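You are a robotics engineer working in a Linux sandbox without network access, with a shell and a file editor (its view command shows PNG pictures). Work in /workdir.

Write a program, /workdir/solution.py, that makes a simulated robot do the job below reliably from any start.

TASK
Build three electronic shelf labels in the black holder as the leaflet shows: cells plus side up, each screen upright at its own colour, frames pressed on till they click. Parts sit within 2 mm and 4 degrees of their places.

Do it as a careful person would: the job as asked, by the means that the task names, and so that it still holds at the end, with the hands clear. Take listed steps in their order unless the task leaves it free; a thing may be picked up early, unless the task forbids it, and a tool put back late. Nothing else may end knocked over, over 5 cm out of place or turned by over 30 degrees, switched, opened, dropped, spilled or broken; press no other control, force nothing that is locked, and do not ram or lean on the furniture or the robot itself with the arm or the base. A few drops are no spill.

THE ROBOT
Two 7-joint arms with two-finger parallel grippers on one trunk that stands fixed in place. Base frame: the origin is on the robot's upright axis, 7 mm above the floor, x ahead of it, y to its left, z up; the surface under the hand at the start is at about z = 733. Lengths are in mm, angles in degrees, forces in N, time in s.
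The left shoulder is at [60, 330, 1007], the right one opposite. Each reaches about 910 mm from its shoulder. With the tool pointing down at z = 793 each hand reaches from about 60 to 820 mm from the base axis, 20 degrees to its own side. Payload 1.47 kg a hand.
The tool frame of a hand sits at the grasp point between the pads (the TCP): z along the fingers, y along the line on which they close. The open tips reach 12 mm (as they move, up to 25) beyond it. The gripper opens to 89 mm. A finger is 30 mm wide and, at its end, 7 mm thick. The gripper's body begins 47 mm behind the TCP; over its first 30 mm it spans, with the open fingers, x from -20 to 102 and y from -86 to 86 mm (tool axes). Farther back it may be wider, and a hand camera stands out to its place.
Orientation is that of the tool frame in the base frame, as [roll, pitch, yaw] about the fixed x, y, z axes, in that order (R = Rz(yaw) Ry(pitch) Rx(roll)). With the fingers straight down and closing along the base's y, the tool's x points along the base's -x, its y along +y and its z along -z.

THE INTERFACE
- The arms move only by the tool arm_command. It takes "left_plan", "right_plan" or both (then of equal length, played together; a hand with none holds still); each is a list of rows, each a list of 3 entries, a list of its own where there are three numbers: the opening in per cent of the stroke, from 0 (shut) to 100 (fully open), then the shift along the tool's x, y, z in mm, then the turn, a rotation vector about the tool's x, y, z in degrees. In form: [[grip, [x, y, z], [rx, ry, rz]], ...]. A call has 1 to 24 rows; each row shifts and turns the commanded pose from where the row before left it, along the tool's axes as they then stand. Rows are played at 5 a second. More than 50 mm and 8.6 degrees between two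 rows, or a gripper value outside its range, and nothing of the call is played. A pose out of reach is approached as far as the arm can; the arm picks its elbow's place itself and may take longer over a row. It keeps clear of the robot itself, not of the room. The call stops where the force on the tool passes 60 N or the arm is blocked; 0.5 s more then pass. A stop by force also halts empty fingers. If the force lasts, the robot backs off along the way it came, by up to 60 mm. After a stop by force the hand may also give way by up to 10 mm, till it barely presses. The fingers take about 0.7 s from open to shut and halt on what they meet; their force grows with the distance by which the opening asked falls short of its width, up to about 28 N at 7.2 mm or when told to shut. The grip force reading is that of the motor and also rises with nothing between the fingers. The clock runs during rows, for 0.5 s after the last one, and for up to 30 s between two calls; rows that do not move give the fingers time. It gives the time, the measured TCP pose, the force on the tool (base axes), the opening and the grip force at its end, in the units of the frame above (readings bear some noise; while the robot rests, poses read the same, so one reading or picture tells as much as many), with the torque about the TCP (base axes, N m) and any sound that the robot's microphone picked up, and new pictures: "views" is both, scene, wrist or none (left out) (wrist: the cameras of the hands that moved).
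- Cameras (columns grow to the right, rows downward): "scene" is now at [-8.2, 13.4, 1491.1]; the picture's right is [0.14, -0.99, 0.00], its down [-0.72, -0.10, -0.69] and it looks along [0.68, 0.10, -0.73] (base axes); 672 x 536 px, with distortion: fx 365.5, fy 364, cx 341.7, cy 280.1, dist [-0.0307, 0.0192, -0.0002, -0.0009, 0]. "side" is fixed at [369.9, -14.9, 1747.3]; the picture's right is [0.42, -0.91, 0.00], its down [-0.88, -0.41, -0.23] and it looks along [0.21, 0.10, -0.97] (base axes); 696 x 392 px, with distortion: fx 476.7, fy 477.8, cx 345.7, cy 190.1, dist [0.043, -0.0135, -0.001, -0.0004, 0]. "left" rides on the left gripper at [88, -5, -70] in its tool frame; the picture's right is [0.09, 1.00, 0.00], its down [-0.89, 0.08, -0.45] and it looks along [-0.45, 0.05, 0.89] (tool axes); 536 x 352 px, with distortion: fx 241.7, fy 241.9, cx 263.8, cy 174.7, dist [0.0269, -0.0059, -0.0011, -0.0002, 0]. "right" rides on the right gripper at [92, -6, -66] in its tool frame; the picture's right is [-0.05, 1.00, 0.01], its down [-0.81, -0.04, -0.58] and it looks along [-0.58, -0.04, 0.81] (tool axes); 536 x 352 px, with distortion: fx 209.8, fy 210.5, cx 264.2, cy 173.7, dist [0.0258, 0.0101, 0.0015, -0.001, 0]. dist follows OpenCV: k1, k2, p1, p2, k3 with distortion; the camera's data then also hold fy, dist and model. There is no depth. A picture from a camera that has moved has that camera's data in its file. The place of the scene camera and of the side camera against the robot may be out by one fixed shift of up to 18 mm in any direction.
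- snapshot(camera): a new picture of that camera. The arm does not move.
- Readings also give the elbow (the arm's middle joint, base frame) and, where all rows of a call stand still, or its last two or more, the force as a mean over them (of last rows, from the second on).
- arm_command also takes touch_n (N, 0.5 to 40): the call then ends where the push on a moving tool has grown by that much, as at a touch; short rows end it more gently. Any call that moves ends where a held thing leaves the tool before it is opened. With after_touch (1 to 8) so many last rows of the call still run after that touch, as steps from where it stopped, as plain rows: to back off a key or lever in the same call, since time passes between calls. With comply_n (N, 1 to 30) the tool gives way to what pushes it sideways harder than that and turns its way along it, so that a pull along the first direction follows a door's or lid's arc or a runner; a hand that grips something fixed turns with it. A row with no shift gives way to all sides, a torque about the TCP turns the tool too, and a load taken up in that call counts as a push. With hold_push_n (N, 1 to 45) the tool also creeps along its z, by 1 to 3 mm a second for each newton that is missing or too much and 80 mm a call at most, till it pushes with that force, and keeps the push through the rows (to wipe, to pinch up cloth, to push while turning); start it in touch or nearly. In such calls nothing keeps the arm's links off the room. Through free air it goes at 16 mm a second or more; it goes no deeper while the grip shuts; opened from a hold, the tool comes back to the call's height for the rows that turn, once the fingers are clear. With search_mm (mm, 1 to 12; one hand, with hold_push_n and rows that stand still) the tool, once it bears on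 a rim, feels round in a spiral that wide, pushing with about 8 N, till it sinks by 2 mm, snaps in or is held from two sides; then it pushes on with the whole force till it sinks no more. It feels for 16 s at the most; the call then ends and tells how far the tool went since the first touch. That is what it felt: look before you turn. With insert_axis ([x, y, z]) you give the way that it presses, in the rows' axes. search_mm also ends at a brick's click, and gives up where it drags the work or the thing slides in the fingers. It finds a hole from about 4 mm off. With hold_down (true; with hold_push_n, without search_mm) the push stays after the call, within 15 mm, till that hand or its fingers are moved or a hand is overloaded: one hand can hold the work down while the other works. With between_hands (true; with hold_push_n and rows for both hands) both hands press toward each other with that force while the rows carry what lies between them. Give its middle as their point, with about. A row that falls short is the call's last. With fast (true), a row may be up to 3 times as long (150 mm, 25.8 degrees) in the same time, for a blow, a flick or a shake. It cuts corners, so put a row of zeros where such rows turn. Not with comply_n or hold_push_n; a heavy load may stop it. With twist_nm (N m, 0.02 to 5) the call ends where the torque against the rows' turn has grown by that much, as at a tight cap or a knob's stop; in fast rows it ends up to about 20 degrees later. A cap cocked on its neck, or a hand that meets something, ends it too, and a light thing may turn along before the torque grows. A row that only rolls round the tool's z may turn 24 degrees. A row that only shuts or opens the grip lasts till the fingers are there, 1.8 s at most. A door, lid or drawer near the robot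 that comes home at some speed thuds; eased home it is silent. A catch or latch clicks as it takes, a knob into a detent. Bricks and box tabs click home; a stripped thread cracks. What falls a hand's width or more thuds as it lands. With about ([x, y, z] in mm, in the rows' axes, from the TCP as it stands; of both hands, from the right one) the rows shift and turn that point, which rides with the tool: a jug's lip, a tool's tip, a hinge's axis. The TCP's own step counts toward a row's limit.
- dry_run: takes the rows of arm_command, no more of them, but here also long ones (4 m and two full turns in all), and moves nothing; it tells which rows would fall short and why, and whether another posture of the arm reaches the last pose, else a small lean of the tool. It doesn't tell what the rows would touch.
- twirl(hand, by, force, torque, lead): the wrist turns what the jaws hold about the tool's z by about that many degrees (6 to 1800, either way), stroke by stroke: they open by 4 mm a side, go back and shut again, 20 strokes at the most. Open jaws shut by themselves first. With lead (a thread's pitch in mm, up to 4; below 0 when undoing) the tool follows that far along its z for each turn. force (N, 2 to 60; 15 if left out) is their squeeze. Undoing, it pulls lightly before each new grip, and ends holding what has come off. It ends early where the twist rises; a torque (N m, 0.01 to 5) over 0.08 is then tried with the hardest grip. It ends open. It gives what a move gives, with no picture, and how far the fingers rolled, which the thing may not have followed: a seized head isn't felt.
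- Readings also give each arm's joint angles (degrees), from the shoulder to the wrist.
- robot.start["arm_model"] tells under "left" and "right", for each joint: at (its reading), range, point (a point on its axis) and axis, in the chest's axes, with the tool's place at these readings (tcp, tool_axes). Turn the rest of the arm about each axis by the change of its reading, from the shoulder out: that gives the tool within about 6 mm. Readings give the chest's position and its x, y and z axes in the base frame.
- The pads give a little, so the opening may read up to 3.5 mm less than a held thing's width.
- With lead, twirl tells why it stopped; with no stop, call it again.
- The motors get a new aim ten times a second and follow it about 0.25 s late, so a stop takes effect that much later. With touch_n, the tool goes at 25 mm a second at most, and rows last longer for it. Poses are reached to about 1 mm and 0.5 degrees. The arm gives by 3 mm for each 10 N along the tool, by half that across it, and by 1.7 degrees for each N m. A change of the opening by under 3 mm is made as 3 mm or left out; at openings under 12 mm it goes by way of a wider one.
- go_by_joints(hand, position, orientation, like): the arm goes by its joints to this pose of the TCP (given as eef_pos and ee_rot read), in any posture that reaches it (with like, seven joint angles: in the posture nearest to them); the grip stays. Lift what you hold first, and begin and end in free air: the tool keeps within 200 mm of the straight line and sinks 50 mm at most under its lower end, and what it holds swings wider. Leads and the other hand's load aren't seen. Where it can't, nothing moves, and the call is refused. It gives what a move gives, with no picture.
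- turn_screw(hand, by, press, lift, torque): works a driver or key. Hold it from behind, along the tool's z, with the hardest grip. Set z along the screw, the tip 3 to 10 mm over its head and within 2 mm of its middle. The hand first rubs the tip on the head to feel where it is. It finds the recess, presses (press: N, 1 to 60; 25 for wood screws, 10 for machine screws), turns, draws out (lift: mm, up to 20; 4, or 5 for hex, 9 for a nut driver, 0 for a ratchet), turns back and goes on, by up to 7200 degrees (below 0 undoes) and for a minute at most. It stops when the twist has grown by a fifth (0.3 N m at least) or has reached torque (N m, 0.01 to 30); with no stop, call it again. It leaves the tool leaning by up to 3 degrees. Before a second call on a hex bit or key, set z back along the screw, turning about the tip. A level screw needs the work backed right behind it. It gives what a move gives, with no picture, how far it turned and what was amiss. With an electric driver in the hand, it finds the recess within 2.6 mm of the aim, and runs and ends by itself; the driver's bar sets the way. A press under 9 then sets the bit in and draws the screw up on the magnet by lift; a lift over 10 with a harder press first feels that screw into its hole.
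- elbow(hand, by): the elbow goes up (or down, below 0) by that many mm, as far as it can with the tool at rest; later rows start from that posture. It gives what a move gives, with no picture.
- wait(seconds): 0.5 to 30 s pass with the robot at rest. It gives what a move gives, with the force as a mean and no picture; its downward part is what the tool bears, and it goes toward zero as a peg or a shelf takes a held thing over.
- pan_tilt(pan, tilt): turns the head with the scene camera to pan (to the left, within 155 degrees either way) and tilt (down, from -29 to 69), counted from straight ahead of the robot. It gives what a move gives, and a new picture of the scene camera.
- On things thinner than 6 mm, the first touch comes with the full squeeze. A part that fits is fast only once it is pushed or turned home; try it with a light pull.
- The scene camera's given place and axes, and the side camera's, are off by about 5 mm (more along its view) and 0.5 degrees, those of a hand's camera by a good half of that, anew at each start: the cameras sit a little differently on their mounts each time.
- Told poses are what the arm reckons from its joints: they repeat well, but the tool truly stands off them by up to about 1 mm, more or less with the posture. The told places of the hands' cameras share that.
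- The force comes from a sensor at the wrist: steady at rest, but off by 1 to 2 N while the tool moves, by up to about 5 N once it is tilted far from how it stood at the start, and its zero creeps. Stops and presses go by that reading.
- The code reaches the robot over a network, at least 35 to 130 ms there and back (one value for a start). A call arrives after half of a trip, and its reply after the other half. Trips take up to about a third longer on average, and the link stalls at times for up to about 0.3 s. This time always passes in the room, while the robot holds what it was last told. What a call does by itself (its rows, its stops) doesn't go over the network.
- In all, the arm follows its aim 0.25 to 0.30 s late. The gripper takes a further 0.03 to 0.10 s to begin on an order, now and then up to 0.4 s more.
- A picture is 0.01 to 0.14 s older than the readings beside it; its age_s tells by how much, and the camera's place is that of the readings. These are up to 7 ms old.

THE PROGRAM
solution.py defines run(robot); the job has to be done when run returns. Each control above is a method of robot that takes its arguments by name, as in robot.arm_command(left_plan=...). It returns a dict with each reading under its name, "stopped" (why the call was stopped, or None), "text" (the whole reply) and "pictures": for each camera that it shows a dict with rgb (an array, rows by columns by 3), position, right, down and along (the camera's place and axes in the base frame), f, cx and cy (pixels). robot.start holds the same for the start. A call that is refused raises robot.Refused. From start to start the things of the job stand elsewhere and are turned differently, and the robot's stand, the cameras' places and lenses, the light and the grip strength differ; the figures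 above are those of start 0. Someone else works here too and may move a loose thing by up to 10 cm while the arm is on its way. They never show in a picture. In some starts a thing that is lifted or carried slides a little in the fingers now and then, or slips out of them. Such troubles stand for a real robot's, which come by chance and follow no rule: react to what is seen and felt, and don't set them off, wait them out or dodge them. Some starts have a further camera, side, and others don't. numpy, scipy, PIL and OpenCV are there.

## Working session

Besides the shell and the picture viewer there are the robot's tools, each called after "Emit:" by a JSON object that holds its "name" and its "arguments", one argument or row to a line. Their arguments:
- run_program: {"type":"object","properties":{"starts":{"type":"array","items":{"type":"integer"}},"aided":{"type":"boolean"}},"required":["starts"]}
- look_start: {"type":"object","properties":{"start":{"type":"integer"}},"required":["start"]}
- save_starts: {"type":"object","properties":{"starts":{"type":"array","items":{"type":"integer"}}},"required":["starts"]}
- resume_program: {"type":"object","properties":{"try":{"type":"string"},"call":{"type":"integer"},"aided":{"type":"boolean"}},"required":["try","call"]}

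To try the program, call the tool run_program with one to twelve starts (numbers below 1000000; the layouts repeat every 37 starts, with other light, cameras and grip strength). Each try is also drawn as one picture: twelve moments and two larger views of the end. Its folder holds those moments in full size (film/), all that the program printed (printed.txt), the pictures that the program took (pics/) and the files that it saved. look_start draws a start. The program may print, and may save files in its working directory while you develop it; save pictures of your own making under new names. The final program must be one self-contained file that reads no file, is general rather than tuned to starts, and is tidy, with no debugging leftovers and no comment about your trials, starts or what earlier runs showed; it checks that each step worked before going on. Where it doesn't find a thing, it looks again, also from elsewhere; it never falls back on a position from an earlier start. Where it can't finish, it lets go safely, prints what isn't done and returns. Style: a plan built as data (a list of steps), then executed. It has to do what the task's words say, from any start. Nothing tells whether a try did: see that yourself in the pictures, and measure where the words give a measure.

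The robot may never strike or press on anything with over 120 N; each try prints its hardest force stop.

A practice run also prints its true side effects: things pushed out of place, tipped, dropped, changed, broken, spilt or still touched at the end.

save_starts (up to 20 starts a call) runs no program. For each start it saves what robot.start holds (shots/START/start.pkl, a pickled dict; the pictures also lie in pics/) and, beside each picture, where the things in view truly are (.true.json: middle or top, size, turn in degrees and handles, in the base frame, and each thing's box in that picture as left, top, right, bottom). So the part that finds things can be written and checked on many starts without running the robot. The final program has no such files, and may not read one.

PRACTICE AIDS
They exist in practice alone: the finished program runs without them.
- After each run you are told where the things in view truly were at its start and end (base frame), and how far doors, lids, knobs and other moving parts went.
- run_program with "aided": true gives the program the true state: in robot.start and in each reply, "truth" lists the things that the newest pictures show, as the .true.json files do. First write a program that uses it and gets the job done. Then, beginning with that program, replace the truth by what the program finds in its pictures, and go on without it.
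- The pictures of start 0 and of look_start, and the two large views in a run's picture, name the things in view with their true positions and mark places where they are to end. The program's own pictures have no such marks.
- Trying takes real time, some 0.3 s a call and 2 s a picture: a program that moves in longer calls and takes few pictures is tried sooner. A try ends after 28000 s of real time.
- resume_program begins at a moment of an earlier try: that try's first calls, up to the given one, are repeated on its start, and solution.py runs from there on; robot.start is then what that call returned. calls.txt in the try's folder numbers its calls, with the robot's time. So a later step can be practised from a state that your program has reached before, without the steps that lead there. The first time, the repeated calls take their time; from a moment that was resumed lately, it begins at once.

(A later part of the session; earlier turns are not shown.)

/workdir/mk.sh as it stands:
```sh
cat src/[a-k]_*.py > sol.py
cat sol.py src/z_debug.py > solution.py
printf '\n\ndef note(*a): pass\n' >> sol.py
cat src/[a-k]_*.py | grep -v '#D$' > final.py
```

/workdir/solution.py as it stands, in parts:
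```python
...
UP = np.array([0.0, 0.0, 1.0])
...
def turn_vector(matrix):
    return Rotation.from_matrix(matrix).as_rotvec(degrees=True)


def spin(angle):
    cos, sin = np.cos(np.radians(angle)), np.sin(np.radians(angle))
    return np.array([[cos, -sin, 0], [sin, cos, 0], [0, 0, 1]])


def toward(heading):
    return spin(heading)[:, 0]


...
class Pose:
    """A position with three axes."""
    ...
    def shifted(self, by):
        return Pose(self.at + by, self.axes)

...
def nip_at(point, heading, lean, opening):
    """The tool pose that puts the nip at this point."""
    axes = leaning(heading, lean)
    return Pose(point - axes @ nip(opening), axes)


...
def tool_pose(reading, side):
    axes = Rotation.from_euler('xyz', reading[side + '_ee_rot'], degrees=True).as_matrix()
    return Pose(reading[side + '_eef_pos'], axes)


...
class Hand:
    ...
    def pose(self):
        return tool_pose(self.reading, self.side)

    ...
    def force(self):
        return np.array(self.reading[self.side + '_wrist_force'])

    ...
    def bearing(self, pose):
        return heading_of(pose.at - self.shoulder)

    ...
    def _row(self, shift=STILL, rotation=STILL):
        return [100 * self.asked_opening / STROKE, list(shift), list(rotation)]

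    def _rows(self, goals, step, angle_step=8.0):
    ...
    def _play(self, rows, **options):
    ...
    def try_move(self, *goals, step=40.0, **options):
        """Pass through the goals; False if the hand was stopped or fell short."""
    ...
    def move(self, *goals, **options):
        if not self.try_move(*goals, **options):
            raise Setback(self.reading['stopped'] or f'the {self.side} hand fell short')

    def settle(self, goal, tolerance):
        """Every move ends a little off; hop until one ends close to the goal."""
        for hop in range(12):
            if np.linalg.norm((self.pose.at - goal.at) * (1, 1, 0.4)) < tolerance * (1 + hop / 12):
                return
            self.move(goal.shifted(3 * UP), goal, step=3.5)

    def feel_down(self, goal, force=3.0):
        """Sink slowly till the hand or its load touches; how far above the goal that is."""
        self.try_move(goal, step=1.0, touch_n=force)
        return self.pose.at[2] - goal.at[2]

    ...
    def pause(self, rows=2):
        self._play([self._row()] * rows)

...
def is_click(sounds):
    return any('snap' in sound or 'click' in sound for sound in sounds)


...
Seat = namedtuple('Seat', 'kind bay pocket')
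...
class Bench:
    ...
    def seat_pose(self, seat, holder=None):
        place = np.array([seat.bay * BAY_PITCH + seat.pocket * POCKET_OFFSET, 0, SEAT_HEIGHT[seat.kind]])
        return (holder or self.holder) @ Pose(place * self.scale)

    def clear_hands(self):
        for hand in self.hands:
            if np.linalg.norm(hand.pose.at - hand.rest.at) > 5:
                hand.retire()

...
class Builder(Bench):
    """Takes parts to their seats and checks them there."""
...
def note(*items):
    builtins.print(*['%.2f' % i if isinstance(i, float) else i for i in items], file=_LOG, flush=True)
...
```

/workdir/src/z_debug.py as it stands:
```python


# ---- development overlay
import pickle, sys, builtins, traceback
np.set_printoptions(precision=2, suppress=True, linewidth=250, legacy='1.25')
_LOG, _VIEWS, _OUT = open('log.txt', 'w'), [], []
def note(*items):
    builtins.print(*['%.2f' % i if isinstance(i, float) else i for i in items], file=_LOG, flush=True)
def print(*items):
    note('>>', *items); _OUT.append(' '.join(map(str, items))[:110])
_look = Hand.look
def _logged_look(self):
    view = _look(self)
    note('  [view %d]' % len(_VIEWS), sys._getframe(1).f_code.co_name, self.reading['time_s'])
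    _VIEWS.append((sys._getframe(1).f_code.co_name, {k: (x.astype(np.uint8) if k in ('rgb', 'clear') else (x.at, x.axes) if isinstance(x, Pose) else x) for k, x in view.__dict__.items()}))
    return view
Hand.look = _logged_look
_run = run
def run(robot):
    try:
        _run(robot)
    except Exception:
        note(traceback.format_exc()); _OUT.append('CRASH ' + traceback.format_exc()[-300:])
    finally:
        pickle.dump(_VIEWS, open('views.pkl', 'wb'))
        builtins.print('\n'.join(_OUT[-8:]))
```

```bash
cd /workdir && mkdir -p exp && cat > mkexp.py <<'E'
"usage: mkexp.py RUN file.py : solution.py = program + state of RUN + experiment(builder)"
import sys,re,os,pickle,numpy as np
run,f=sys.argv[1:3]
os.system('sh mk.sh')
log=open(f'runs/{run}/log.txt').read()
num=lambda t:[float(x) for x in t.split()]
cal={}
for m in re.finditer(r'^cal (\w+) \d+ touch \S+ \[(.*?)\] \[(.*?)\] (\S+) (\S+)',log,re.M):
    cal[m[1]]=(num(m[2]),num(m[3]),float(m[4]),float(m[5])/100)
src=open('solution.py').read()
src+=f'''
CAL={cal}
def restore(robot):
    st=robot.start
    st.setdefault('chest position',[0,0,1007.1]);st.setdefault('chest axes',np.eye(3).tolist())
    st['arm_model']={{s:{{'point':[[60,y,0]]}} for s,y in(('left',330),('right',-330))}}
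    st['pictures']={{s:{{'position':tool_pose(st,s)((90,-5,-68))}} for s in('left','right')}}
    b=Builder(robot)
    for h in b.hands:
        if h.side in CAL: h.mount=np.array(CAL[h.side][0]);b.ready.append(h)
    c=list(CAL.values())
    b.holder=Pose(np.mean([x[1] for x in c],0),spin(np.mean([x[2] for x in c])));b.scale=np.mean([x[3] for x in c])
    b.colours={{-1:'white',0:'yellow',1:'red'}}
    return b
'''+open(f).read()+'''
def _run(robot): experiment(restore(robot))
'''
open('solution.py','w').write(src)
E
cat > exp/p1.py <<'E'
def push(hand,limit,stop_click=True,step=2.5):
    hand.pause(3)
    start,idle,heard=hand.pose,hand.force,len(hand.sounds)
    stroke=-step*(UP+0.3*toward(hand.bearing(start)))
    for _ in range(40):
        drift=hand.pose.at-start.at
        goal=hand.aim.shifted(stroke+(0.4*(hand.force-idle)-0.3*drift)*(1,1,0))
        if not hand._play(hand._rows([goal],3)+[hand._row()]*2): break
        hand.aim=goal
        note('  press',hand.pose.at-start.at,turn_vector(hand.pose.axes@start.axes.T),hand.force-idle,hand.opening,hand.reading[hand.side+'_finger_force'],hand.reading[hand.side+'_moment'])
        if (stop_click and is_click(hand.sounds[heard:])) or hand.force[2]-idle[2]>limit or np.linalg.norm(hand.pose.at-start.at)>4.5: break
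    relaxed=Pose(hand.pose.at,start.axes)
    if hand._play(hand._rows([relaxed],3)): hand.aim=relaxed
def top(b,hand,bay,lean,opening,limit=46):
    seat=b.seat_pose(Seat('frame',bay,0));ahead=b.holder.yaw+90
    g=nip_at(seat.at-(15*toward(ahead) if lean==0 else 0),ahead,lean,opening)
    hand.asked_opening=opening
    hand.move(g.shifted(40*UP),g.shifted(8*UP));hand.settle(g.shifted(8*UP),.4)
    note('TOP',hand.side,bay,lean,opening,hand.feel_down(g.shifted(-3*UP),2)-3,hand.opening)
    push(hand,limit,False)
    hand.try_move(g.shifted(25*UP),step=5)
def experiment(b):
    L,R=b.hands;s=b.scale
    top(b,L,-1,0,60*s)
    top(b,L,-1,20,64*s)
    b.clear_hands()
    top(b,R,0,10,64*s)
    b.clear_hands()
E
python mkexp.py 016_start1 exp/p1.py
```

```text
(no output)
```

Emit:
{"name": "resume_program", "arguments": {
  "try": "016_start1",
  "call": 506
}}

```text
start 1: the program ran to its end; ended at 839 s after 69 calls; force stops 0; side effects: none; picture: runs/017_start1/film.png
truly, at the start (base frame, mm): label back shell middle [467.0, 227.0, 737.0], turned -125.0 degrees; coin cell middle [570.0, 214.0, 748.0], turned -87.0 degrees; coin cell middle [556.0, -257.0, 748.0], turned 66.0 degrees; white price screen middle [506.0, 105.0, 748.0], turned -101.0 degrees; label back shell middle [430.0, 122.0, 737.0], turned -97.0 degrees; coin cell middle [628.0, 220.0, 748.0], turned 99.0 degrees; coin cell middle [611.0, -261.0, 748.0], turned -84.0 degrees; yellow price screen middle [505.0, -81.0, 748.0], turned 84.0 degrees; label back shell middle [408.0, -18.0, 737.0], turned -128.0 degrees; coin cell middle [673.0, 224.0, 748.0], turned 68.0 degrees; coin cell middle [664.0, -266.0, 748.0], turned -86.0 degrees; red price screen middle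 [499.0, 14.0, 748.0], turned 112.0 degrees; label front frame middle [396.0, -135.0, 735.0], turned 84.0 degrees; label front frame middle [368.0, -242.0, 735.0], turned -114.0 degrees; label front frame middle [466.0, -279.0, 735.0], turned -150.0 degrees; cell board middle [623.0, 220.0, 738.0], turned -86.0 degrees
truly, at the end (base frame, mm): label back shell middle [655.0, 101.0, 746.0], turned -95.0 degrees; coin cell middle [647.0, 14.0, 747.0], turned -114.0 degrees; coin cell middle [644.0, -16.0, 747.0], turned 96.0 degrees; white price screen middle [655.0, 100.0, 752.0], turned -95.0 degrees; label back shell middle [646.0, -1.0, 746.0], turned -95.0 degrees; coin cell middle [657.0, 116.0, 747.0], turned 74.0 degrees; coin cell middle [636.0, -117.0, 747.0], turned -54.0 degrees; yellow price screen middle [645.0, -1.0, 753.0], turned -95.0 degrees; label back shell middle [637.0, -102.0, 746.0], turned -95.0 degrees; coin cell middle [654.0, 86.0, 747.0], turned 42.0 degrees; coin cell middle [639.0, -86.0, 747.0], turned -60.0 degrees; red price screen middle [637.0, -102.0, 752.0], turned -95.0 degrees; label front frame middle [637.0, -102.0, 753.0], turned 85.0 degrees; label front frame middle [655.0, 101.0, 753.0], turned -96.0 degrees; label front frame middle [646.0, -1.0, 754.0], turned -95.0 degrees; green header board middle [368.0, -419.0, 772.0], turned -107.0 degrees
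```

```bash
cd /workdir && cut -c1-130 runs/017_start1/log.txt
```

```text
    off [-0.89  2.   -1.33] [ 0.42  0.16 -0.13] [4.6, 46.9, 22.3, 82.5, -20.3, 54.8, 26.8]
    off [-0.29 -1.3  -1.53] [-0.09  0.11 -0.12] [4.6, 47.2, 22.5, 82.1, -20.0, 54.7, 26.7]
    !  stopped in row 12 (left hand): the force on the tool changed by as much as was asked; the commanded pose now lies on the ro
TOP left -1 0 64.39 -0.23 64.30
  press [-0.1 -0.2  0. ] [-0.11 -0.09  0.1 ] [ 1.1 -0.1  2.4] 64.30 0.30 [0.02, 0.05, 0.0]
  press [ 0.   0.  -0.2] [-0.11 -0.09  0.1 ] [-0.6  0.1  6.6] 65.30 1.20 [0.04, 0.13, 0.01]
  press [-0.1 -0.1 -0.4] [-0.12 -0.19  0.1 ] [-0.4  0.4  9. ] 65.50 2.50 [0.05, 0.14, 0.0]
  press [0.1 0.2 0.5] [ 0.08 -0.21  0.2 ] [-1.5  2.1 14.1] 61.20 5.10 [-0.06, 0.26, -0.04]
  press [0.  0.3 0.2] [-0.16 -0.59 -0.1 ] [-0.4  1.1 16.6] 62.40 4.70 [0.12, 0.32, 0.05]
  press [0.  0.9 0.3] [-0.37 -0.77 -0.2 ] [ 0.6  0.8 18.6] 62.90 5.70 [0.05, 0.33, 0.05]
  press [-0.1  1.   0.2] [-0.38 -0.87 -0.2 ] [ 1.1  0.8 21. ] 63.10 6.80 [0.03, 0.34, 0.03]
  press [ 0.   1.1 -2.1] [-0.45 -0.56 -0.  ] [ 1.1  0.8 21.8] 69.60 9.30 [-0.04, 0.38, -0.03]
  press [ 0.   1.  -2.1] [-0.46 -0.66 -0.  ] [-1.6  1.5 26.4] 69.10 11.90 [0.08, 0.5, -0.01]
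  press [ 0.1  1.3 -1.8] [-0.66 -0.64 -0.01] [-1.5  1.8 29.1] 68.40 12.50 [0.03, 0.48, -0.02]
  press [ 0.   1.3 -2.3] [-0.7  -1.04 -0.01] [ 1.5  0.9 30. ] 70.10 13.50 [-0.06, 0.47, -0.02]
  press [ 0.   1.1 -0.7] [-0.6  -1.05  0.09] [-2.2  2.3 37.5] 65.30 15.10 [0.08, 0.61, -0.01]
  press [ 0.1  1.3 -3.8] [-0.82 -1.23  0.09] [ 0.4  1.  34.7] 73.70 17.70 [-0.1, 0.54, -0.01]
  press [ 0.   1.2 -4.2] [-0.92 -1.32  0.09] [ 0.6  1.4 37.2] 74.40 19.70 [-0.1, 0.58, -0.01]
  press [ 0.   1.2 -4.7] [-0.82 -1.23  0.09] [-0.8  2.  40.3] 75.10 22.00 [-0.04, 0.66, -0.01]
    !  stopped in row 4 (left hand): the held thing left the tool; the commanded pose is now the measured one 761.30
    !  stopped in row 11 (left hand): the force on the tool changed by as much as was asked; the commanded pose now lies on the ro
TOP left -1 20 68.68 -0.05 68.40
  press [-0.1  0.  -0.1] [-0.11 -0.19 -0.03] [ 1.  -0.2  2.3] 68.40 0.30 [0.0, -0.07, 0.0]
  press [ 0.  -0.2 -0.3] [-0.11 -0.19 -0.03] [-0.6 -0.3  6. ] 68.90 1.40 [0.01, -0.01, 0.01]
  press [ 0.  -0.2 -0.5] [-0.13 -0.39 -0.03] [-0.2  0.   8.3] 69.10 1.90 [0.03, 0.01, 0.0]
  press [0.4 0.  1.3] [-0.13 -0.39  0.27] [-3.2  3.4 16.9] 62.40 8.10 [0.16, 0.12, -0.13]
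  press [-0.8  0.7  0. ] [-0.46 -0.86  0.16] [ 0.5  0.  14.7] 66.70 4.60 [0.0, 0.05, 0.01]
  press [-0.7  0.5 -0.2] [-0.36 -0.87  0.2 ] [-1.6  0.8 18. ] 67.20 6.20 [0.04, 0.12, 0.01]
  press [-1.3  0.9 -0.3] [-0.46 -0.96  0.46] [-0.9  1.1 20.7] 67.90 7.40 [0.05, 0.12, -0.01]
  press [-1.1  1.3 -2.1] [-0.57 -1.05  0.42] [-1.9  1.1 24.1] 72.50 12.70 [0.03, 0.2, -0.01]
  press [-1.4  0.5 -0.8] [-0.48 -1.16  0.46] [ 3.2 -0.8 20.4] 69.10 0.10 [0.19, 0.04, 0.04]
  press [-1.4  0.4 -0.7] [-0.46 -0.96  0.46] [-5.8  2.  31.2] 68.40 14.00 [0.14, 0.3, 0.01]
  press [-1.2  1.2 -3.3] [-1.05 -1.21  0.25] [-0.6  0.4 28.9] 75.10 14.50 [0.01, 0.16, 0.23]
  press [-1.7  1.  -2.1] [-0.91 -1.73  0.41] [-2.4  2.3 33.9] 72.70 15.70 [0.18, 0.24, 0.01]
  press [-1.6  0.9 -2.2] [-0.81 -1.63  0.35] [-1.4  1.8 36.3] 72.70 16.30 [0.1, 0.26, 0.01]
  press [-1.5  1.  -2.3] [-0.82 -1.83  0.35] [-0.7  1.4 38.3] 73.20 16.90 [0.05, 0.25, 0.01]
  press [-1.6  1.1 -2.9] [-1.02 -1.92  0.28] [-1.6  1.  40.6] 73.90 19.20 [0.02, 0.28, 0.0]
    !  stopped in row 3 (left hand): the arm was blocked; the commanded pose is now the measured one 795.90
    !  stopped in row 1 (left hand): the held thing left the tool; the commanded pose is now the measured one 797.00
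    !  stopped in row 10 (right hand): the force on the tool changed by as much as was asked; the commanded pose now lies on the r
TOP right 0 10 68.68 1.32 68.40
  press [-0.4  0.1 -0.1] [-0.01 -0.1  -0.  ] [0.6 0.  2.3] 68.40 0.30 [0.01, 0.04, 0.01]
  press [-0.2  0.2 -0.3] [ 0.08 -0.21  0.02] [-0.2  0.1  5.7] 69.10 1.60 [-0.03, 0.08, 0.0]
  press [-0.1  0.1 -0.4] [ 0.17 -0.32  0.03] [ 0.1 -0.2  8. ] 69.10 2.80 [-0.04, 0.1, 0.0]
  press [ 0.2  0.3 -0.7] [ 0.07 -0.31  0.02] [-0.8 -0.8 10.4] 70.10 3.40 [-0.07, 0.18, -0.01]
  press [ 0.3 -0.7 -2.2] [-0.16 -0.69 -0.02] [ 0.  -0.4 12.3] 72.70 5.30 [0.05, 0.16, -0.03]
  press [ 0.2 -0.1 -0.6] [ 0.13 -0.72  0.04] [-1.  -1.3 17.2] 67.90 5.90 [-0.12, 0.27, 0.01]
  press [ 0.1 -1.1 -0.7] [ 0.31 -0.93  0.07] [-0.2 -1.1 19.2] 67.90 7.10 [-0.02, 0.25, 0.03]
  press [-0.8 -1.7 -0.8] [ 0.03 -0.71  0.12] [-2.1 -2.7 22.7] 68.40 22.10 [-0.1, 0.39, 0.08]
  press [-1.3 -1.8 -0.8] [ 0.39 -1.14  0.19] [-2.2 -2.9 25.3] 68.40 23.30 [-0.14, 0.45, 0.01]
  press [-1.5 -1.9 -0.7] [ 0.38 -1.24  0.29] [-2.1 -2.8 28.1] 68.40 16.20 [-0.05, 0.44, 0.0]
  press [-1.6 -3.1 -1.5] [ 0.96 -1.4   0.3 ] [-2.5 -3.  30.6] 70.30 14.00 [-0.02, 0.42, 0.06]
  press [-1.5 -3.3 -3.6] [ 1.16 -1.31  0.23] [-1.  -2.8 30.2] 75.10 15.70 [0.12, 0.38, 0.05]
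    !  stopped in row 3 (right hand): the held thing left the tool; the commanded pose is now the measured one 833.70
```

```bash
cd /workdir && python - <<'E'
s=open('exp/p1.py').read()
s=s[:s.index('def top')]+'''
def top(b,hand,bay,lean,phi,limit=48):
    seat=b.seat_pose(Seat('frame',bay,0));ahead=b.holder.yaw+90-hand.outward*(90-phi)
    opening=33.4*b.scale/np.cos(np.radians(phi))-7
    g=nip_at(seat.at-(15*toward(ahead) if lean==0 else 0),ahead,lean,opening)
    hand.asked_opening=opening
    hand.move(g.shifted(40*UP),g.shifted(8*UP));hand.settle(g.shifted(8*UP),.4)
    note('TOP',hand.side,bay,lean,phi,opening,hand.feel_down(g.shifted(-3*UP),2)-3,hand.opening)
    push(hand,limit,False,4)
    hand.try_move(g.shifted(25*UP),step=5)
def experiment(b):
    L,R=b.hands;s=b.scale
    top(b,L,-1,20,0)
    top(b,L,-1,25,45)
    b.clear_hands()
    top(b,R,0,25,30)
    b.clear_hands()
'''
open('exp/p2.py','w').write(s)
E
python mkexp.py 016_start1 exp/p2.py
```

```text
(no output)
```

Emit:
{"name": "resume_program", "arguments": {
  "try": "016_start1",
  "call": 506
}}

```text
start 1: the program ran to its end; ended at 811 s after 44 calls; force stops 0; side effects: none; picture: runs/018_start1/film.png
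truly, at the start (base frame, mm): label back shell middle [467.0, 227.0, 737.0], turned -125.0 degrees; coin cell middle [570.0, 214.0, 748.0], turned -87.0 degrees; coin cell middle [556.0, -257.0, 748.0], turned 66.0 degrees; white price screen middle [506.0, 105.0, 748.0], turned -101.0 degrees; label back shell middle [430.0, 122.0, 737.0], turned -97.0 degrees; coin cell middle [628.0, 220.0, 748.0], turned 99.0 degrees; coin cell middle [611.0, -261.0, 748.0], turned -84.0 degrees; yellow price screen middle [505.0, -81.0, 748.0], turned 84.0 degrees; label back shell middle [408.0, -18.0, 737.0], turned -128.0 degrees; coin cell middle [673.0, 224.0, 748.0], turned 68.0 degrees; coin cell middle [664.0, -266.0, 748.0], turned -86.0 degrees; red price screen middle [499.0, 14.0, 748.0], turned 112.0 degrees; label front frame middle [396.0, -135.0, 735.0], turned 84.0 degrees; label front frame middle [368.0, -242.0, 735.0], turned -114.0 degrees; label front frame middle [466.0, -279.0, 735.0], turned -150.0 degrees; cell board middle [623.0, 220.0, 738.0], turned -86.0 degrees
truly, at the end (base frame, mm): label back shell middle [655.0, 101.0, 746.0], turned -95.0 degrees; white price screen middle [655.0, 100.0, 752.0], turned -95.0 degrees; label back shell middle [647.0, -1.0, 746.0], turned -95.0 degrees; yellow price screen middle [647.0, -1.0, 751.0], turned -95.0 degrees; label back shell middle [637.0, -102.0, 746.0], turned -95.0 degrees; red price screen middle [637.0, -102.0, 752.0], turned -95.0 degrees; label front frame middle [637.0, -102.0, 753.0], turned 85.0 degrees; label front frame middle [655.0, 101.0, 753.0], turned -95.0 degrees; label front frame middle [647.0, -1.0, 753.0], turned -95.0 degrees; green header board middle [368.0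, -419.0, 772.0], turned -107.0 degrees; header block middle [368.0, -419.0, 741.0], turned -107.0 degrees; thumb nut middle [443.0, -401.0, 737.0], turned -48.0 degrees; spacer sleeve middle [541.0, -418.0, 754.0], turned -65.0 degrees; blue top rail middle [450.0, -551.0, 737.0], turned -111.0 degrees; sign post middle [604.0, -346.0, 812.0], turned -107.0 degrees; white tile rail middle [517.0, -566.0, 737.0], turned -102.0 degrees
```

```bash
cd /workdir && cut -c1-110 runs/018_start1/log.txt
```

```text
    off [-1.27  0.61 -2.87] [ 0.52  0.23 -0.13] [-3.9, 45.4, 25.7, 88.6, 1.9, 46.2, -82.4]
    !  stopped in row 12 (left hand): the force on the tool changed by as much as was asked; the commanded pos
TOP left -1 20 0 28.84 -0.17 29.30
  press [-0.7 -0.1 -0.4] [-0.11 -0.08 -0.07] [ 0.1 -0.4  4.8] 29.30 0.10 [-0.04, 0.1, -0.02]
  press [-0.8 -0.1 -0.7] [-0.03 -0.28  0.  ] [-0.9  0.3 10.8] 29.50 0.40 [0.05, 0.16, -0.02]
  press [-1.6  0.3 -0.5] [0.  0.  0.3] [-2.2 -0.6 14.3] 24.00 0.10 [0.04, 0.17, 0.0]
  press [-2.3  0.1 -2. ] [-0.03 -0.28  0.3 ] [-3.5  0.7 19.1] 31.90 3.20 [0.12, 0.29, -0.01]
  press [-3.5  0.  -1.9] [ 0.15 -0.58  0.51] [-6.   1.7 26.2] 27.10 4.40 [0.17, 0.35, 0.04]
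  press [-4.4 -0.1 -2.1] [ 0.12 -0.86  0.51] [-5.2  0.4 29.5] 27.60 5.10 [0.18, 0.26, 0.09]
    !  stopped in row 3 (left hand): the held thing left the tool; the commanded pose is now the measured one 
    !  stopped in row 12 (left hand): the force on the tool changed by as much as was asked; the commanded pos
TOP left -1 25 45 43.69 -0.29 43.90
  press [-0.4  0.5 -0.3] [-0.02 -0.13 -0.06] [-0.2  0.6  4.7] 43.90 0.00 [-0.02, 0.03, -0.02]
  press [-0.4  0.7 -0.3] [-0.12 -0.33 -0.01] [-0.8  0.4  9.9] 44.90 1.00 [-0.03, 0.1, -0.01]
  press [-0.7 -0.5 -1.3] [-0.19 -0.86  0.16] [ 1.1 -2.2 11.8] 45.60 1.90 [-0.12, 0.11, 0.04]
  press [-1.  -0.4 -0.6] [ 0.02 -0.81  0.2 ] [-3.1  0.3 19.4] 42.00 4.50 [-0.09, 0.28, 0.05]
  press [-1.2 -0.4 -0.8] [-0.08 -1.    0.24] [-3.1  0.3 23.5] 42.50 5.00 [-0.1, 0.34, 0.04]
  press [-1.5 -0.5 -0.9] [-0.2  -1.33  0.23] [-2.4 -0.5 27.6] 42.70 6.10 [-0.12, 0.32, 0.08]
  press [-2.  -1.4 -2.4] [-0.34 -1.79 -0.03] [-1.  -1.2 29.9] 48.00 10.10 [0.04, 0.14, 0.06]
  press [-2.  -1.4 -2.8] [-0.61 -2.25  0.06] [-0.9 -2.3 34.6] 49.20 12.10 [0.02, 0.17, 0.06]
  press [-1.7 -1.6 -3.8] [-0.39 -2.52  0.13] [-2.  -1.6 39.5] 51.10 14.50 [0.07, 0.15, 0.17]
  press [-1.7 -1.8 -3.9] [-0.35 -2.73  0.22] [-4.4 -0.9 44.7] 51.60 16.10 [0.01, 0.27, 0.16]
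    !  stopped in row 13 (left hand): the held thing left the tool; the commanded pose is now the measured one
    !  stopped in row 12 (right hand): the force on the tool changed by as much as was asked; the commanded po
TOP right 0 25 30 34.39 1.18 34.30
  press [-0.2 -0.1 -0.2] [ 0.19 -0.25 -0.04] [0.  0.5 4.1] 34.30 0.20 [0.03, 0.05, 0.0]
  press [-0.1 -0.1 -0.4] [ 0.3  -0.44 -0.09] [-0.8 -0.5  8.9] 34.30 0.30 [0.03, 0.12, -0.02]
  press [-0.4  0.1 -0.5] [ 0.44 -0.76 -0.07] [ 0.5 -0.3 11.7] 34.80 0.80 [0.05, 0.08, 0.0]
  press [-0.4  0.2 -0.8] [ 0.52 -0.82 -0.07] [-1.8 -0.9 16.8] 35.30 2.10 [0.04, 0.14, -0.03]
  press [-0.9  0.9 -1.6] [ 0.67 -1.13  0.34] [ 0.2  1.4 19.7] 37.70 3.80 [0.07, 0.07, -0.02]
  press [-0.8  0.4 -0.9] [ 0.99 -1.03  0.37] [-1.8 -0.9 25.6] 32.90 3.70 [0.01, 0.18, 0.01]
  press [-1.   0.5 -1.1] [ 1.08 -1.42  0.44] [-2.2 -0.2 29.6] 33.10 4.90 [0.06, 0.24, -0.04]
  press [-1.3  0.6 -1.3] [ 1.09 -1.75  0.41] [-1.6 -0.5 33.6] 33.60 5.60 [0.02, 0.2, -0.03]
    ! snap None 800.50
  press [-1.7  0.7 -2.7] [ 1.12 -1.88  0.46] [-4.2 -0.5 37.6] 36.00 10.20 [-0.02, 0.27, -0.08]
    !  stopped in row 4 (right hand): the held thing left the tool; the commanded pose is now the measured one
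    off [ 0.64 -0.88 -2.82] [-0.24 -0.16  0.15] [11.7, 39.7, 18.3, 99.1, 2.1, 20.9, -33.0]
```

```bash
cd /workdir && python - <<'E'
s=open('exp/p1.py').read()
s=s[:s.index('def top')]+'''
def top(b,hand,bay,lean,phi,opening,y=0,limit=50,click=False):
    seat=b.seat_pose(Seat('frame',bay,0));ahead=b.holder.yaw+90-hand.outward*(90-phi)
    g=nip_at(seat((0,y,0)),ahead,lean,opening)
    hand.asked_opening=opening
    hand.move(g.shifted(40*UP),g.shifted(8*UP));hand.settle(g.shifted(8*UP),.4)
    note('TOP',hand.side,bay,lean,phi,opening,hand.feel_down(g.shifted(-3*UP),2)-3,hand.opening)
    push(hand,limit,click,4)
    hand.try_move(g.shifted(25*UP),step=5)
def experiment(b):
    L,R=b.hands;s=b.scale
    top(b,R,0,20,90,0,-15.5*s)
    top(b,R,0,20,90,0,15.5*s,5)
    b.clear_hands()
    top(b,L,-1,20,0,20)
    top(b,L,-1,25,30,24)
    b.clear_hands()
'''
open('exp/p3.py','w').write(s)
E
python mkexp.py 016_start1 exp/p3.py
```

```text
(no output)
```

Emit:
{"name": "resume_program", "arguments": {
  "try": "016_start1",
  "call": 506
}}

```text
start 1: the program ran to its end; ended at 831 s after 62 calls; force stops 0; side effects: el frame is still touched; picture: runs/019_start1/film.png
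truly, at the start (base frame, mm): label back shell middle [467.0, 227.0, 737.0], turned -125.0 degrees; coin cell middle [570.0, 214.0, 748.0], turned -87.0 degrees; coin cell middle [556.0, -257.0, 748.0], turned 66.0 degrees; white price screen middle [506.0, 105.0, 748.0], turned -101.0 degrees; label back shell middle [430.0, 122.0, 737.0], turned -97.0 degrees; coin cell middle [628.0, 220.0, 748.0], turned 99.0 degrees; coin cell middle [611.0, -261.0, 748.0], turned -84.0 degrees; yellow price screen middle [505.0, -81.0, 748.0], turned 84.0 degrees; label back shell middle [408.0, -18.0, 737.0], turned -128.0 degrees; coin cell middle [673.0, 224.0, 748.0], turned 68.0 degrees; coin cell middle [664.0, -266.0, 748.0], turned -86.0 degrees; red price screen middle [499.0, 14.0, 748.0], turned 112.0 degrees; label front frame middle [396.0, -135.0, 735.0], turned 84.0 degrees; label front frame middle [368.0, -242.0, 735.0], turned -114.0 degrees; label front frame middle [466.0, -279.0, 735.0], turned -150.0 degrees; cell board middle [623.0, 220.0, 738.0], turned -86.0 degrees
truly, at the end (base frame, mm): label back shell middle [401.0, 460.0, 1024.0], turned 0.0 degrees; white price screen middle [404.0, 461.0, 1029.0], turned 0.0 degrees; label back shell middle [646.0, 0.0, 746.0], turned -95.0 degrees; yellow price screen middle [646.0, 0.0, 753.0], turned -95.0 degrees; label back shell middle [637.0, -102.0, 746.0], turned -95.0 degrees; red price screen middle [637.0, -102.0, 752.0], turned -95.0 degrees; label front frame middle [637.0, -102.0, 753.0], turned 85.0 degrees; label front frame middle [405.0, 460.0, 1031.0], turned 0.0 degrees; label front frame middle [645.0, 0.0, 754.0], turned -95.0 degrees; green header board middle [368.0, -419.0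, 772.0], turned -107.0 degrees; header block middle [368.0, -419.0, 741.0], turned -107.0 degrees; thumb nut middle [443.0, -401.0, 737.0], turned -48.0 degrees; spacer sleeve middle [541.0, -418.0, 754.0], turned -65.0 degrees; blue top rail middle [450.0, -551.0, 737.0], turned -111.0 degrees; sign post middle [604.0, -346.0, 812.0], turned -107.0 degrees; folded blue t-shirt middle [606.0, 440.0, 761.0], turned -94.0 degrees
```

```bash
cd /workdir && cut -c1-110 runs/019_start1/log.txt
```

```text
    !  stopped in row 11 (right hand): the force on the tool changed by as much as was asked; the commanded po
TOP right 0 20 90 0 0.84 0.00
  press [ 0.3  0.4 -0.3] [ 0.03  0.3  -0.  ] [-0.8 -1.1  4.2] 0.00 18.30 [0.02, 0.07, 0.01]
  press [-0.1  0.3 -0.5] [ 0.28 -0.03  0.  ] [ 0.7 -0.4  7.2] 0.00 19.00 [0.07, 0.04, 0.02]
  press [ 0.1  0.2 -0.8] [ 0.36 -0.13 -0.06] [-0.7 -0.7 11.9] 0.00 18.80 [0.05, 0.11, 0.01]
  press [-0.1  0.1 -0.9] [ 0.62 -0.46  0.04] [ 0.1 -0.3 16.2] 0.00 19.20 [0.03, 0.11, 0.01]
  press [-0.5  0.1 -1.7] [ 0.89 -0.59  0.05] [-1.8 -0.9 21.5] 0.00 18.90 [0.03, 0.2, 0.0]
  press [-0.6  0.  -1.7] [ 0.95 -0.89  0.09] [-0.4 -1.2 24.2] 0.00 19.10 [0.02, 0.22, 0.02]
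  press [-0.7 -0.1 -1.8] [ 1.13 -1.01  0.16] [-1.4 -1.6 28.7] 0.00 18.90 [0.01, 0.24, 0.01]
  press [-0.9 -0.2 -1.8] [ 1.36 -1.44  0.17] [ 0.1 -1.1 32.5] 0.00 19.30 [0.05, 0.22, 0.03]
  press [-0.8 -0.2 -1.8] [ 1.46 -1.45  0.21] [-2.6 -2.  37.9] 0.00 19.10 [0.03, 0.29, 0.02]
    !  stopped in row 4 (right hand): the arm was blocked; the commanded pose is now the measured one 748.70
    off [-0.72  0.78 -2.06] [ 0.08 -0.11 -0.19] [23.8, 39.0, 10.3, 94.2, -32.9, 35.1, 61.7]
    off [ 0.26 -0.7  -1.36] [0.04 0.4  0.27] [22.5, 45.5, 10.2, 85.9, -31.5, 36.5, 57.3]
    !  stopped in row 10 (right hand): the force on the tool changed by as much as was asked; the commanded po
TOP right 0 20 90 0 0.84 0.00
  press [-0.2  0.2 -0.3] [ 0.08 -0.21  0.03] [ 0.2 -0.7  4.5] 0.00 19.30 [0.08, 0.05, 0.05]
  press [-0.2  0.3 -0.5] [ 0.24 -0.42  0.1 ] [-0.2 -0.8  8.5] 0.00 19.20 [0.06, 0.1, 0.04]
    off [-2.3  1.5  1.7] [ 0.1 -0.  -0.1] [-8.7, -19.6, -9.4, 121.3, -3.1, 78.1, -16.8]
    !  stopped in row 11 (left hand): the force on the tool changed by as much as was asked; the commanded pos
TOP left -1 20 0 20 -0.03 19.90
  press [-0.1 -0.2 -0.6] [-0.02 -0.19 -0.03] [-1.3  0.1  5.7] 20.40 0.20 [-0.02, 0.08, -0.02]
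  press [-0.5 -0.2 -0.8] [-0.03 -0.37 -0.06] [0.  0.3 9.2] 20.40 0.00 [0.01, 0.06, -0.03]
  press [-0.8 -0.1 -1.3] [-0.16 -0.65 -0.06] [-0.9  0.2 14.4] 20.90 0.50 [0.03, 0.06, -0.01]
  press [-0.7  0.  -1.7] [-0.19 -0.93 -0.06] [-1.3 -0.3 18.8] 21.10 0.60 [0.05, 0.08, -0.02]
  press [-0.2 -0.1 -2.4] [-0.21 -1.11 -0.09] [-1.7  0.2 22.4] 21.10 2.00 [0.1, 0.11, -0.03]
  press [-1.   0.5 -4.1] [-0.13 -1.31 -0.02] [-1.7  1.1 25.4] 11.50 2.50 [0.16, 0.19, -0.06]
  press [-1.8  0.4 -4.8] [-0.08 -1.88 -0.12] [-3.1 -0.3 30.1] 17.50 3.30 [0.13, 0.05, 0.01]
    !  stopped in row 9 (left hand): the held thing left the tool; the commanded pose is now the measured one 
    !  stopped in row 9 (left hand): the force on the tool changed by as much as was asked; the commanded pose
TOP left -1 25 30 24 1.28 24.70
  press [ 0.   0.4 -0.5] [-0.11 -0.25 -0.02] [ 0.6 -0.9  4.2] 24.70 0.00 [-0.05, 0.03, -0.02]
  press [ 0.5  0.3 -0.6] [ 0.11 -0.25  0.03] [-0.5  0.   9.6] 24.70 0.00 [-0.05, 0.06, -0.01]
  press [ 0.3  0.2 -0.7] [ 0.14 -0.54  0.05] [-0.5  0.5 13.9] 25.20 0.60 [-0.03, 0.04, 0.0]
  press [ 0.1  0.4 -0.4] [-0.11 -0.95  0.08] [-1.4  0.5 20. ] 21.60 2.10 [-0.01, 0.12, -0.02]
  press [ 0.   0.3 -0.5] [-0.19 -1.28  0.01] [-0.3  0.4 23.9] 21.60 2.50 [0.03, 0.11, -0.03]
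  press [ 0.   0.3 -0.6] [-0.29 -1.52  0.  ] [-0.9  0.3 28.5] 22.10 2.70 [0.0, 0.15, -0.04]
  press [ 0.1  0.2 -0.7] [-0.4  -1.77 -0.01] [-1.9  0.2 33.7] 22.30 3.70 [0.03, 0.2, -0.03]
  press [ 0.1  0.1 -0.8] [-0.35 -2.14  0.06] [-1.6  0.8 38.2] 22.80 5.10 [0.05, 0.2, -0.03]
  press [ 1.  -0.1 -5.6] [-0.43 -2.46 -0.1 ] [ 5.  -2.5 34.1] 31.90 13.50 [0.06, -0.06, -0.04]
    !  stopped in row 10 (left hand): the held thing left the tool; the commanded pose is now the measured one
```

```bash
cd /workdir && cat > exp/lib4.py <<'E'
def state(hand,start,idle,tag):
    note('  ',tag,hand.pose.at-start.at,turn_vector(hand.pose.axes@start.axes.T),hand.force-idle,hand.opening,hand.reading[hand.side+'_finger_force'])
def goto(b,hand,bay,lean,phi,opening,y=0):
    seat=b.seat_pose(Seat('frame',bay,0));ahead=b.holder.yaw+90-hand.outward*(90-phi)
    g=nip_at(seat((0,y,0)),ahead,lean,opening)
    hand.asked_opening=opening
    hand.move(g.shifted(40*UP),g.shifted(8*UP));hand.settle(g.shifted(8*UP),.4)
    note('TOP',hand.side,bay,lean,phi,opening,hand.feel_down(g.shifted(-3*UP),2)-3,hand.opening)
    return g
def learn(hand,limit):
    hand.pause(3)
    start,idle=hand.pose,hand.force
    stroke=-3*(UP+0.3*toward(hand.bearing(start)))
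    for _ in range(40):
        drift=hand.pose.at-start.at
        goal=hand.aim.shifted(stroke+(0.4*(hand.force-idle)-0.3*drift)*(1,1,0))
        if not hand._play(hand._rows([goal],4)+[hand._row()]*2): break
        hand.aim=goal
        c=(goal.at-hand.pose.at)/(hand.force-idle)[2]
        note('  learn',c,hand.force-idle)
        if hand.force[2]-idle[2]>limit: break
    c=(goal.at-hand.pose.at+0.25*(hand.force-idle)*(1,1,0))/(hand.force-idle)[2]
    hand._play(hand._rows([start],6));hand.aim=start
    hand.try_move(start.shifted(15*UP))
    return c
def quick(hand,c,F,n=2):
    hand.pause(2)
    start,idle=hand.pose,hand.force;a=hand.aim
    goal=a.shifted(c*F)
    ok=hand._play(hand._rows([goal],np.linalg.norm(c*F)/n+.01))
    state(hand,start,idle,'quick %d'%F)
    if ok: hand.aim=goal
    hand.try_move(a.shifted(3*UP),step=25)
    state(hand,start,idle,'after')
    hand.try_move(start.shifted(15*UP))
E
cat exp/lib4.py > exp/p4.py; cat >> exp/p4.py <<'E'
def experiment(b):
    L,R=b.hands;s=b.scale
    goto(b,L,-1,20,90,0,-19*s);c=learn(L,20);note('c',c)
    for F in (35,45):
        goto(b,L,-1,20,90,64*s);quick(L,c,F)
    goto(b,L,-1,20,90,64*s);quick(L,c,45,1)
    b.clear_hands()
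    goto(b,R,0,20,90,0,-19*s);c=learn(R,20);note('c',c)
    goto(b,R,0,20,90,0,-19*s);quick(R,c,48)
    goto(b,R,0,20,90,64*s);quick(R,c,33)
    goto(b,R,0,20,90,64*s);quick(R,c,45)
    b.clear_hands()
E
python mkexp.py 016_start1 exp/p4.py
```

```text
(no output)
```

Emit:
{"name": "resume_program", "arguments": {
  "try": "016_start1",
  "call": 506
}}

```text
start 1: the program ran to its end; ended at 840 s after 74 calls; force stops 0; side effects: none; picture: runs/020_start1/film.png
truly, at the start (base frame, mm): label back shell middle [467.0, 227.0, 737.0], turned -125.0 degrees; coin cell middle [570.0, 214.0, 748.0], turned -87.0 degrees; coin cell middle [556.0, -257.0, 748.0], turned 66.0 degrees; white price screen middle [506.0, 105.0, 748.0], turned -101.0 degrees; label back shell middle [430.0, 122.0, 737.0], turned -97.0 degrees; coin cell middle [628.0, 220.0, 748.0], turned 99.0 degrees; coin cell middle [611.0, -261.0, 748.0], turned -84.0 degrees; yellow price screen middle [505.0, -81.0, 748.0], turned 84.0 degrees; label back shell middle [408.0, -18.0, 737.0], turned -128.0 degrees; coin cell middle [673.0, 224.0, 748.0], turned 68.0 degrees; coin cell middle [664.0, -266.0, 748.0], turned -86.0 degrees; red price screen middle [499.0, 14.0, 748.0], turned 112.0 degrees; label front frame middle [396.0, -135.0, 735.0], turned 84.0 degrees; label front frame middle [368.0, -242.0, 735.0], turned -114.0 degrees; label front frame middle [466.0, -279.0, 735.0], turned -150.0 degrees; cell board middle [623.0, 220.0, 738.0], turned -86.0 degrees
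truly, at the end (base frame, mm): label back shell middle [655.0, 101.0, 746.0], turned -95.0 degrees; white price screen middle [655.0, 101.0, 752.0], turned -95.0 degrees; label back shell middle [646.0, 0.0, 746.0], turned -95.0 degrees; yellow price screen middle [647.0, 0.0, 752.0], turned -95.0 degrees; label back shell middle [637.0, -102.0, 746.0], turned -95.0 degrees; red price screen middle [637.0, -102.0, 752.0], turned -95.0 degrees; label front frame middle [637.0, -102.0, 753.0], turned 85.0 degrees; label front frame middle [655.0, 101.0, 753.0], turned -95.0 degrees; label front frame middle [646.0, 0.0, 753.0], turned -95.0 degrees; green header board middle [368.0, -419.0, 772.0], turned -107.0 degrees; header block middle [368.0, -419.0, 741.0], turned -107.0 degrees; thumb nut middle [443.0, -401.0, 737.0], turned -48.0 degrees; spacer sleeve middle [541.0, -418.0, 754.0], turned -65.0 degrees; blue top rail middle [450.0, -551.0, 737.0], turned -111.0 degrees; sign post middle [604.0, -346.0, 812.0], turned -107.0 degrees; folded blue t-shirt middle [606.0, 440.0, 761.0], turned -94.0 degrees
```

```bash
cd /workdir && grep -v "force on the tool changed" runs/020_start1/log.txt | cut -c1-110 
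```

```text
    off [-1.25  1.32 -2.26] [ 0.2   0.08 -0.26] [5.6, 34.1, 16.8, 108.3, -36.8, 23.2, 44.5]
TOP left -1 20 90 0 -0.46 0.00
  learn [-0.15  0.09 -0.76] [-0.2  0.5  3.7]
  learn [-0.18  0.12 -0.79] [-0.3  0.1  7.2]
  learn [-0.18  0.11 -0.74] [-2.5  1.2 11.6]
  learn [-0.26  0.14 -0.81] [-0.7  0.6 14.4]
  learn [-0.25  0.14 -0.81] [-0.4  0.5 17.8]
  learn [-0.23  0.14 -0.81] [-0.1  0.3 21.5]
c [-0.24  0.14 -0.81]
TOP left -1 20 90 68.68 -0.25 69.10
   quick 35 [ 0.9  1.1 -3.5] [-0.64 -1.75 -0.08] [ 0.   1.7 30.9] 77.30 18.10
    !  stopped in row 2 (left hand): the held thing left the tool; the commanded pose is now the measured one 
   after [-0.6 -0.3  1.9] [-0.07  0.21 -0.03] [ 0.3 -0.3 -0.2] 62.40 0.20
TOP left -1 20 90 68.68 -0.05 68.90
   quick 45 [ 0.7  0.9 -2.5] [-0.88 -2.43 -0.15] [-1.7  1.1 38.8] 75.10 18.60
    !  stopped in row 2 (left hand): the held thing left the tool; the commanded pose is now the measured one 
   after [ 0.2 -0.5  3.1] [-0.03 -0.3  -0.1 ] [ 0.1 -0.5 -0.4] 68.40 0.00
TOP left -1 20 90 68.68 0.15 68.40
   quick 45 [ 1.   0.9 -3.2] [-0.77 -2.24 -0.12] [ 0.8  1.2 37.9] 76.10 17.50
    !  stopped in row 2 (left hand): the held thing left the tool; the commanded pose is now the measured one 
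   after [-0.8 -0.6  2.7] [ 0.28 -0.03  0.  ] [-0.1 -0.5 -0.4] 68.40 0.10
TOP right 0 20 90 0 0.94 0.00
  learn [-0.38 -0.48 -1.12] [0.6 0.1 2.6]
  learn [-0.24 -0.24 -0.86] [-1.4 -1.6  6.6]
  learn [-0.29 -0.28 -0.91] [-0.1 -0.6  9.5]
  learn [-0.28 -0.24 -0.86] [-1.2 -1.  12.9]
  learn [-0.28 -0.26 -0.9 ] [ 0.  -0.7 14.6]
  learn [-0.26 -0.23 -0.88] [-0.8 -0.7 18.2]
  learn [-0.25 -0.22 -0.88] [-1.  -0.6 21.7]
    off [-0.2  1.2 -1.3] [0.01 0.1  0.  ] [23.4, 39.5, 10.8, 94.7, -33.8, 34.4, 62.4]
c [-0.26 -0.23 -0.88]
    off [ 1.22 -0.37  1.44] [-0.21 -0.18 -0.09] [24.0, 40.1, 9.9, 94.6, -34.3, 33.9, 62.9]
TOP right 0 20 90 0 0.94 0.00
    !  stopped in row 2 (right hand): the arm was blocked; the commanded pose is now the measured one 810.60
   quick 48 [-1.  -0.4 -0.2] [ 1.75 -2.28  0.16] [-2.  -1.8  4.6] 0.00 18.60
    off [-0.5 -0.2 -3.1] [ 0.28 -0.03  0.2 ] [24.4, 40.6, 9.2, 95.4, -34.1, 32.0, 62.8]
   after [-0.5 -0.2 -0.1] [ 0.28 -0.03  0.2 ] [-0.1 -0.3 -0.1] 0.00 18.70
    off [1.33 0.22 1.85] [-0.09  0.01 -0.06] [23.8, 43.7, 9.3, 89.3, -32.3, 34.9, 59.8]
TOP right 0 20 90 68.68 1.35 69.10
    ! snap None 820.40
   quick 33 [-0.3 -3.7 -4.2] [ 0.82 -1.28  0.05] [ 3.3  0.4 25.8] 74.90 10.40
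    !  stopped in row 2 (right hand): the held thing left the tool; the commanded pose is now the measured one
   after [-0.4 -0.4  2.8] [ 0.01  0.1  -0.  ] [ 0.  -0.2 -0.1] 68.90 0.10
TOP right 0 20 90 68.68 -0.15 68.90
    !  stopped in row 2 (right hand): the arm was blocked; the commanded pose is now the measured one 831.10
   quick 45 [ 0.  -3.5  0. ] [ 1.27 -2.33  0.27] [-3.9 -1.6  6.5] 67.90 3.30
    off [ 0.4  1.  -2.6] [ 0.54 -0.25  0.11] [24.7, 44.4, 7.9, 89.8, -31.4, 32.9, 59.6]
   after [0.3 0.9 0.3] [ 0.54 -0.25  0.11] [ 0.  -0.6  0.7] 69.10 0.40
    off [ 1.  -0.3  1.3] [ 0.   0.1 -0. ] [-6.8, -18.8, -11.1, 120.5, -3.6, 78.1, -16.5]
```

```bash
cd /workdir && grep -B2 -A1 -E " (810\.6|831\.1|820\.4) s" runs/020_start1/calls.txt; tail -1 runs/016_start4/calls.txt; cat exp/lib4.py > exp/p5.py; cat >> exp/p5.py <<'E'
def hp(hand,F,rows=8,**kw):
    hand.pause(2)
    start,idle=hand.pose,hand.force;a=hand.aim
    arm=start.at-hand.shoulder;d=np.cross(np.cross(UP,arm),arm);d/=np.linalg.norm(d)
    for f in F:
        try:
            t=hand.reading['time_s']
            hand._play([hand._row()]*rows,hold_push_n=f,insert_axis=(d@hand.pose.axes).tolist(),**kw)
            state(hand,start,idle,'hp %d'%f);note(hand.reading['time_s']-t,[l for l in hand.reading['text'].split('\n') if not l.startswith(('left_','right_','chest','head','time'))])
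        except hand.robot.Refused as e: note('refused',e)
    hand.aim=hand.pose
    hand.try_move(a.shifted(3*UP),step=25)
    state(hand,start,idle,'after')
    hand.try_move(start.shifted(15*UP))
    state(hand,start,idle,'after')
    hand.try_move(start.shifted(15*UP))
def experiment(b):
    L,R=b.hands;s=b.scale
    goto(b,L,-1,20,90,0,-19*s);hp(L,[15])
    goto(b,L,-1,20,90,0,-19*s);hp(L,[45],15)
    b.clear_hands()
    goto(b,R,0,30,90,0,-19*s);hp(R,[45],20)
    goto(b,R,0,30,90,60*s);hp(R,[45],20)
    b.clear_hands()
E
python mkexp.py 016_start4 exp/p5.py
```

```text
561 808.0 s arm_command
562 809.0 s arm_command
563 810.6 s arm_command
564 811.4 s arm_command
--
568 817.8 s arm_command
569 818.8 s arm_command
570 820.4 s arm_command
571 821.5 s arm_command
--
575 828.0 s arm_command
576 829.0 s arm_command
577 831.1 s arm_command
578 833.3 s arm_command
556 742.2 s go_by_joints
```

Emit:
{"name": "resume_program", "arguments": {
  "try": "016_start4",
  "call": 556
}}

```text
start 4: the program ran to its end; ended at 802 s after 35 calls; force stops 0; side effects: the hand isn't clear of el shell; picture: runs/021_start4/film.png
truly, at the start (base frame, mm): label back shell middle [472.0, 246.0, 750.0], turned -76.0 degrees; coin cell middle [592.0, 230.0, 762.0], turned 129.0 degrees; coin cell middle [726.0, -208.0, 762.0], turned 135.0 degrees; white price screen middle [656.0, 153.0, 763.0], turned -74.0 degrees; label back shell middle [522.0, 144.0, 750.0], turned -95.0 degrees; coin cell middle [634.0, 274.0, 762.0], turned -29.0 degrees; coin cell middle [765.0, -161.0, 762.0], turned 143.0 degrees; yellow price screen middle [662.0, 61.0, 763.0], turned -94.0 degrees; label back shell middle [532.0, 36.0, 750.0], turned -77.0 degrees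; coin cell middle [676.0, 312.0, 762.0], turned 139.0 degrees; coin cell middle [801.0, -121.0, 762.0], turned 122.0 degrees; red price screen middle [665.0, -29.0, 763.0], turned -83.0 degrees; label front frame middle [567.0, -53.0, 748.0], turned 9.0 degrees; label front frame middle [571.0, -163.0, 748.0], turned 91.0 degrees; label front frame middle [659.0, -235.0, 748.0], turned 108.0 degrees; cell board middle [634.0, 271.0, 752.0], turned -47.0 degrees
truly, at the end (base frame, mm): label back shell middle [742.0, 182.0, 759.0], turned -75.0 degrees; coin cell middle [738.0, 196.0, 760.0], turned 102.0 degrees; coin cell middle [787.0, 5.0, 760.0], turned 170.0 degrees; white price screen middle [742.0, 181.0, 765.0], turned -76.0 degrees; label back shell middle [766.0, 87.0, 759.0], turned -75.0 degrees; coin cell middle [746.0, 167.0, 760.0], turned -56.0 degrees; coin cell middle [795.0, -23.0, 760.0], turned 171.0 degrees; yellow price screen middle [766.0, 87.0, 765.0], turned -75.0 degrees; label back shell middle [791.0, -9.0, 759.0], turned -75.0 degrees; coin cell middle [762.0, 101.0, 760.0], turned 113.0 degrees; coin cell middle [769.0, 72.0, 760.0], turned 147.0 degrees; red price screen middle [790.0, -7.0, 766.0], turned -75.0 degrees; label front frame middle [742.0, 182.0, 766.0], turned 105.0 degrees; label front frame middle [765.0, 87.0, 767.0], turned 105.0 degrees; label front frame middle [791.0, -9.0, 768.0], turned 105.0 degrees; screen board middle [661.0, 62.0, 752.0], turned -90.0 degrees
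CRASH goto
    hand.move(g.shifted(40*UP),g.shifted(8*UP));hand.settle(g.shifted(8*UP),.4)
    ~~~~~~~~~^^^^^^^^^^^^^^^^^^^^^^^^^^^^^^^^^^
  File "solution.py", line 526, in move
    raise Setback(self.reading['stopped'] or f'the {self.side} hand fell short')
<run_path>.Setback: the right hand fell short
```

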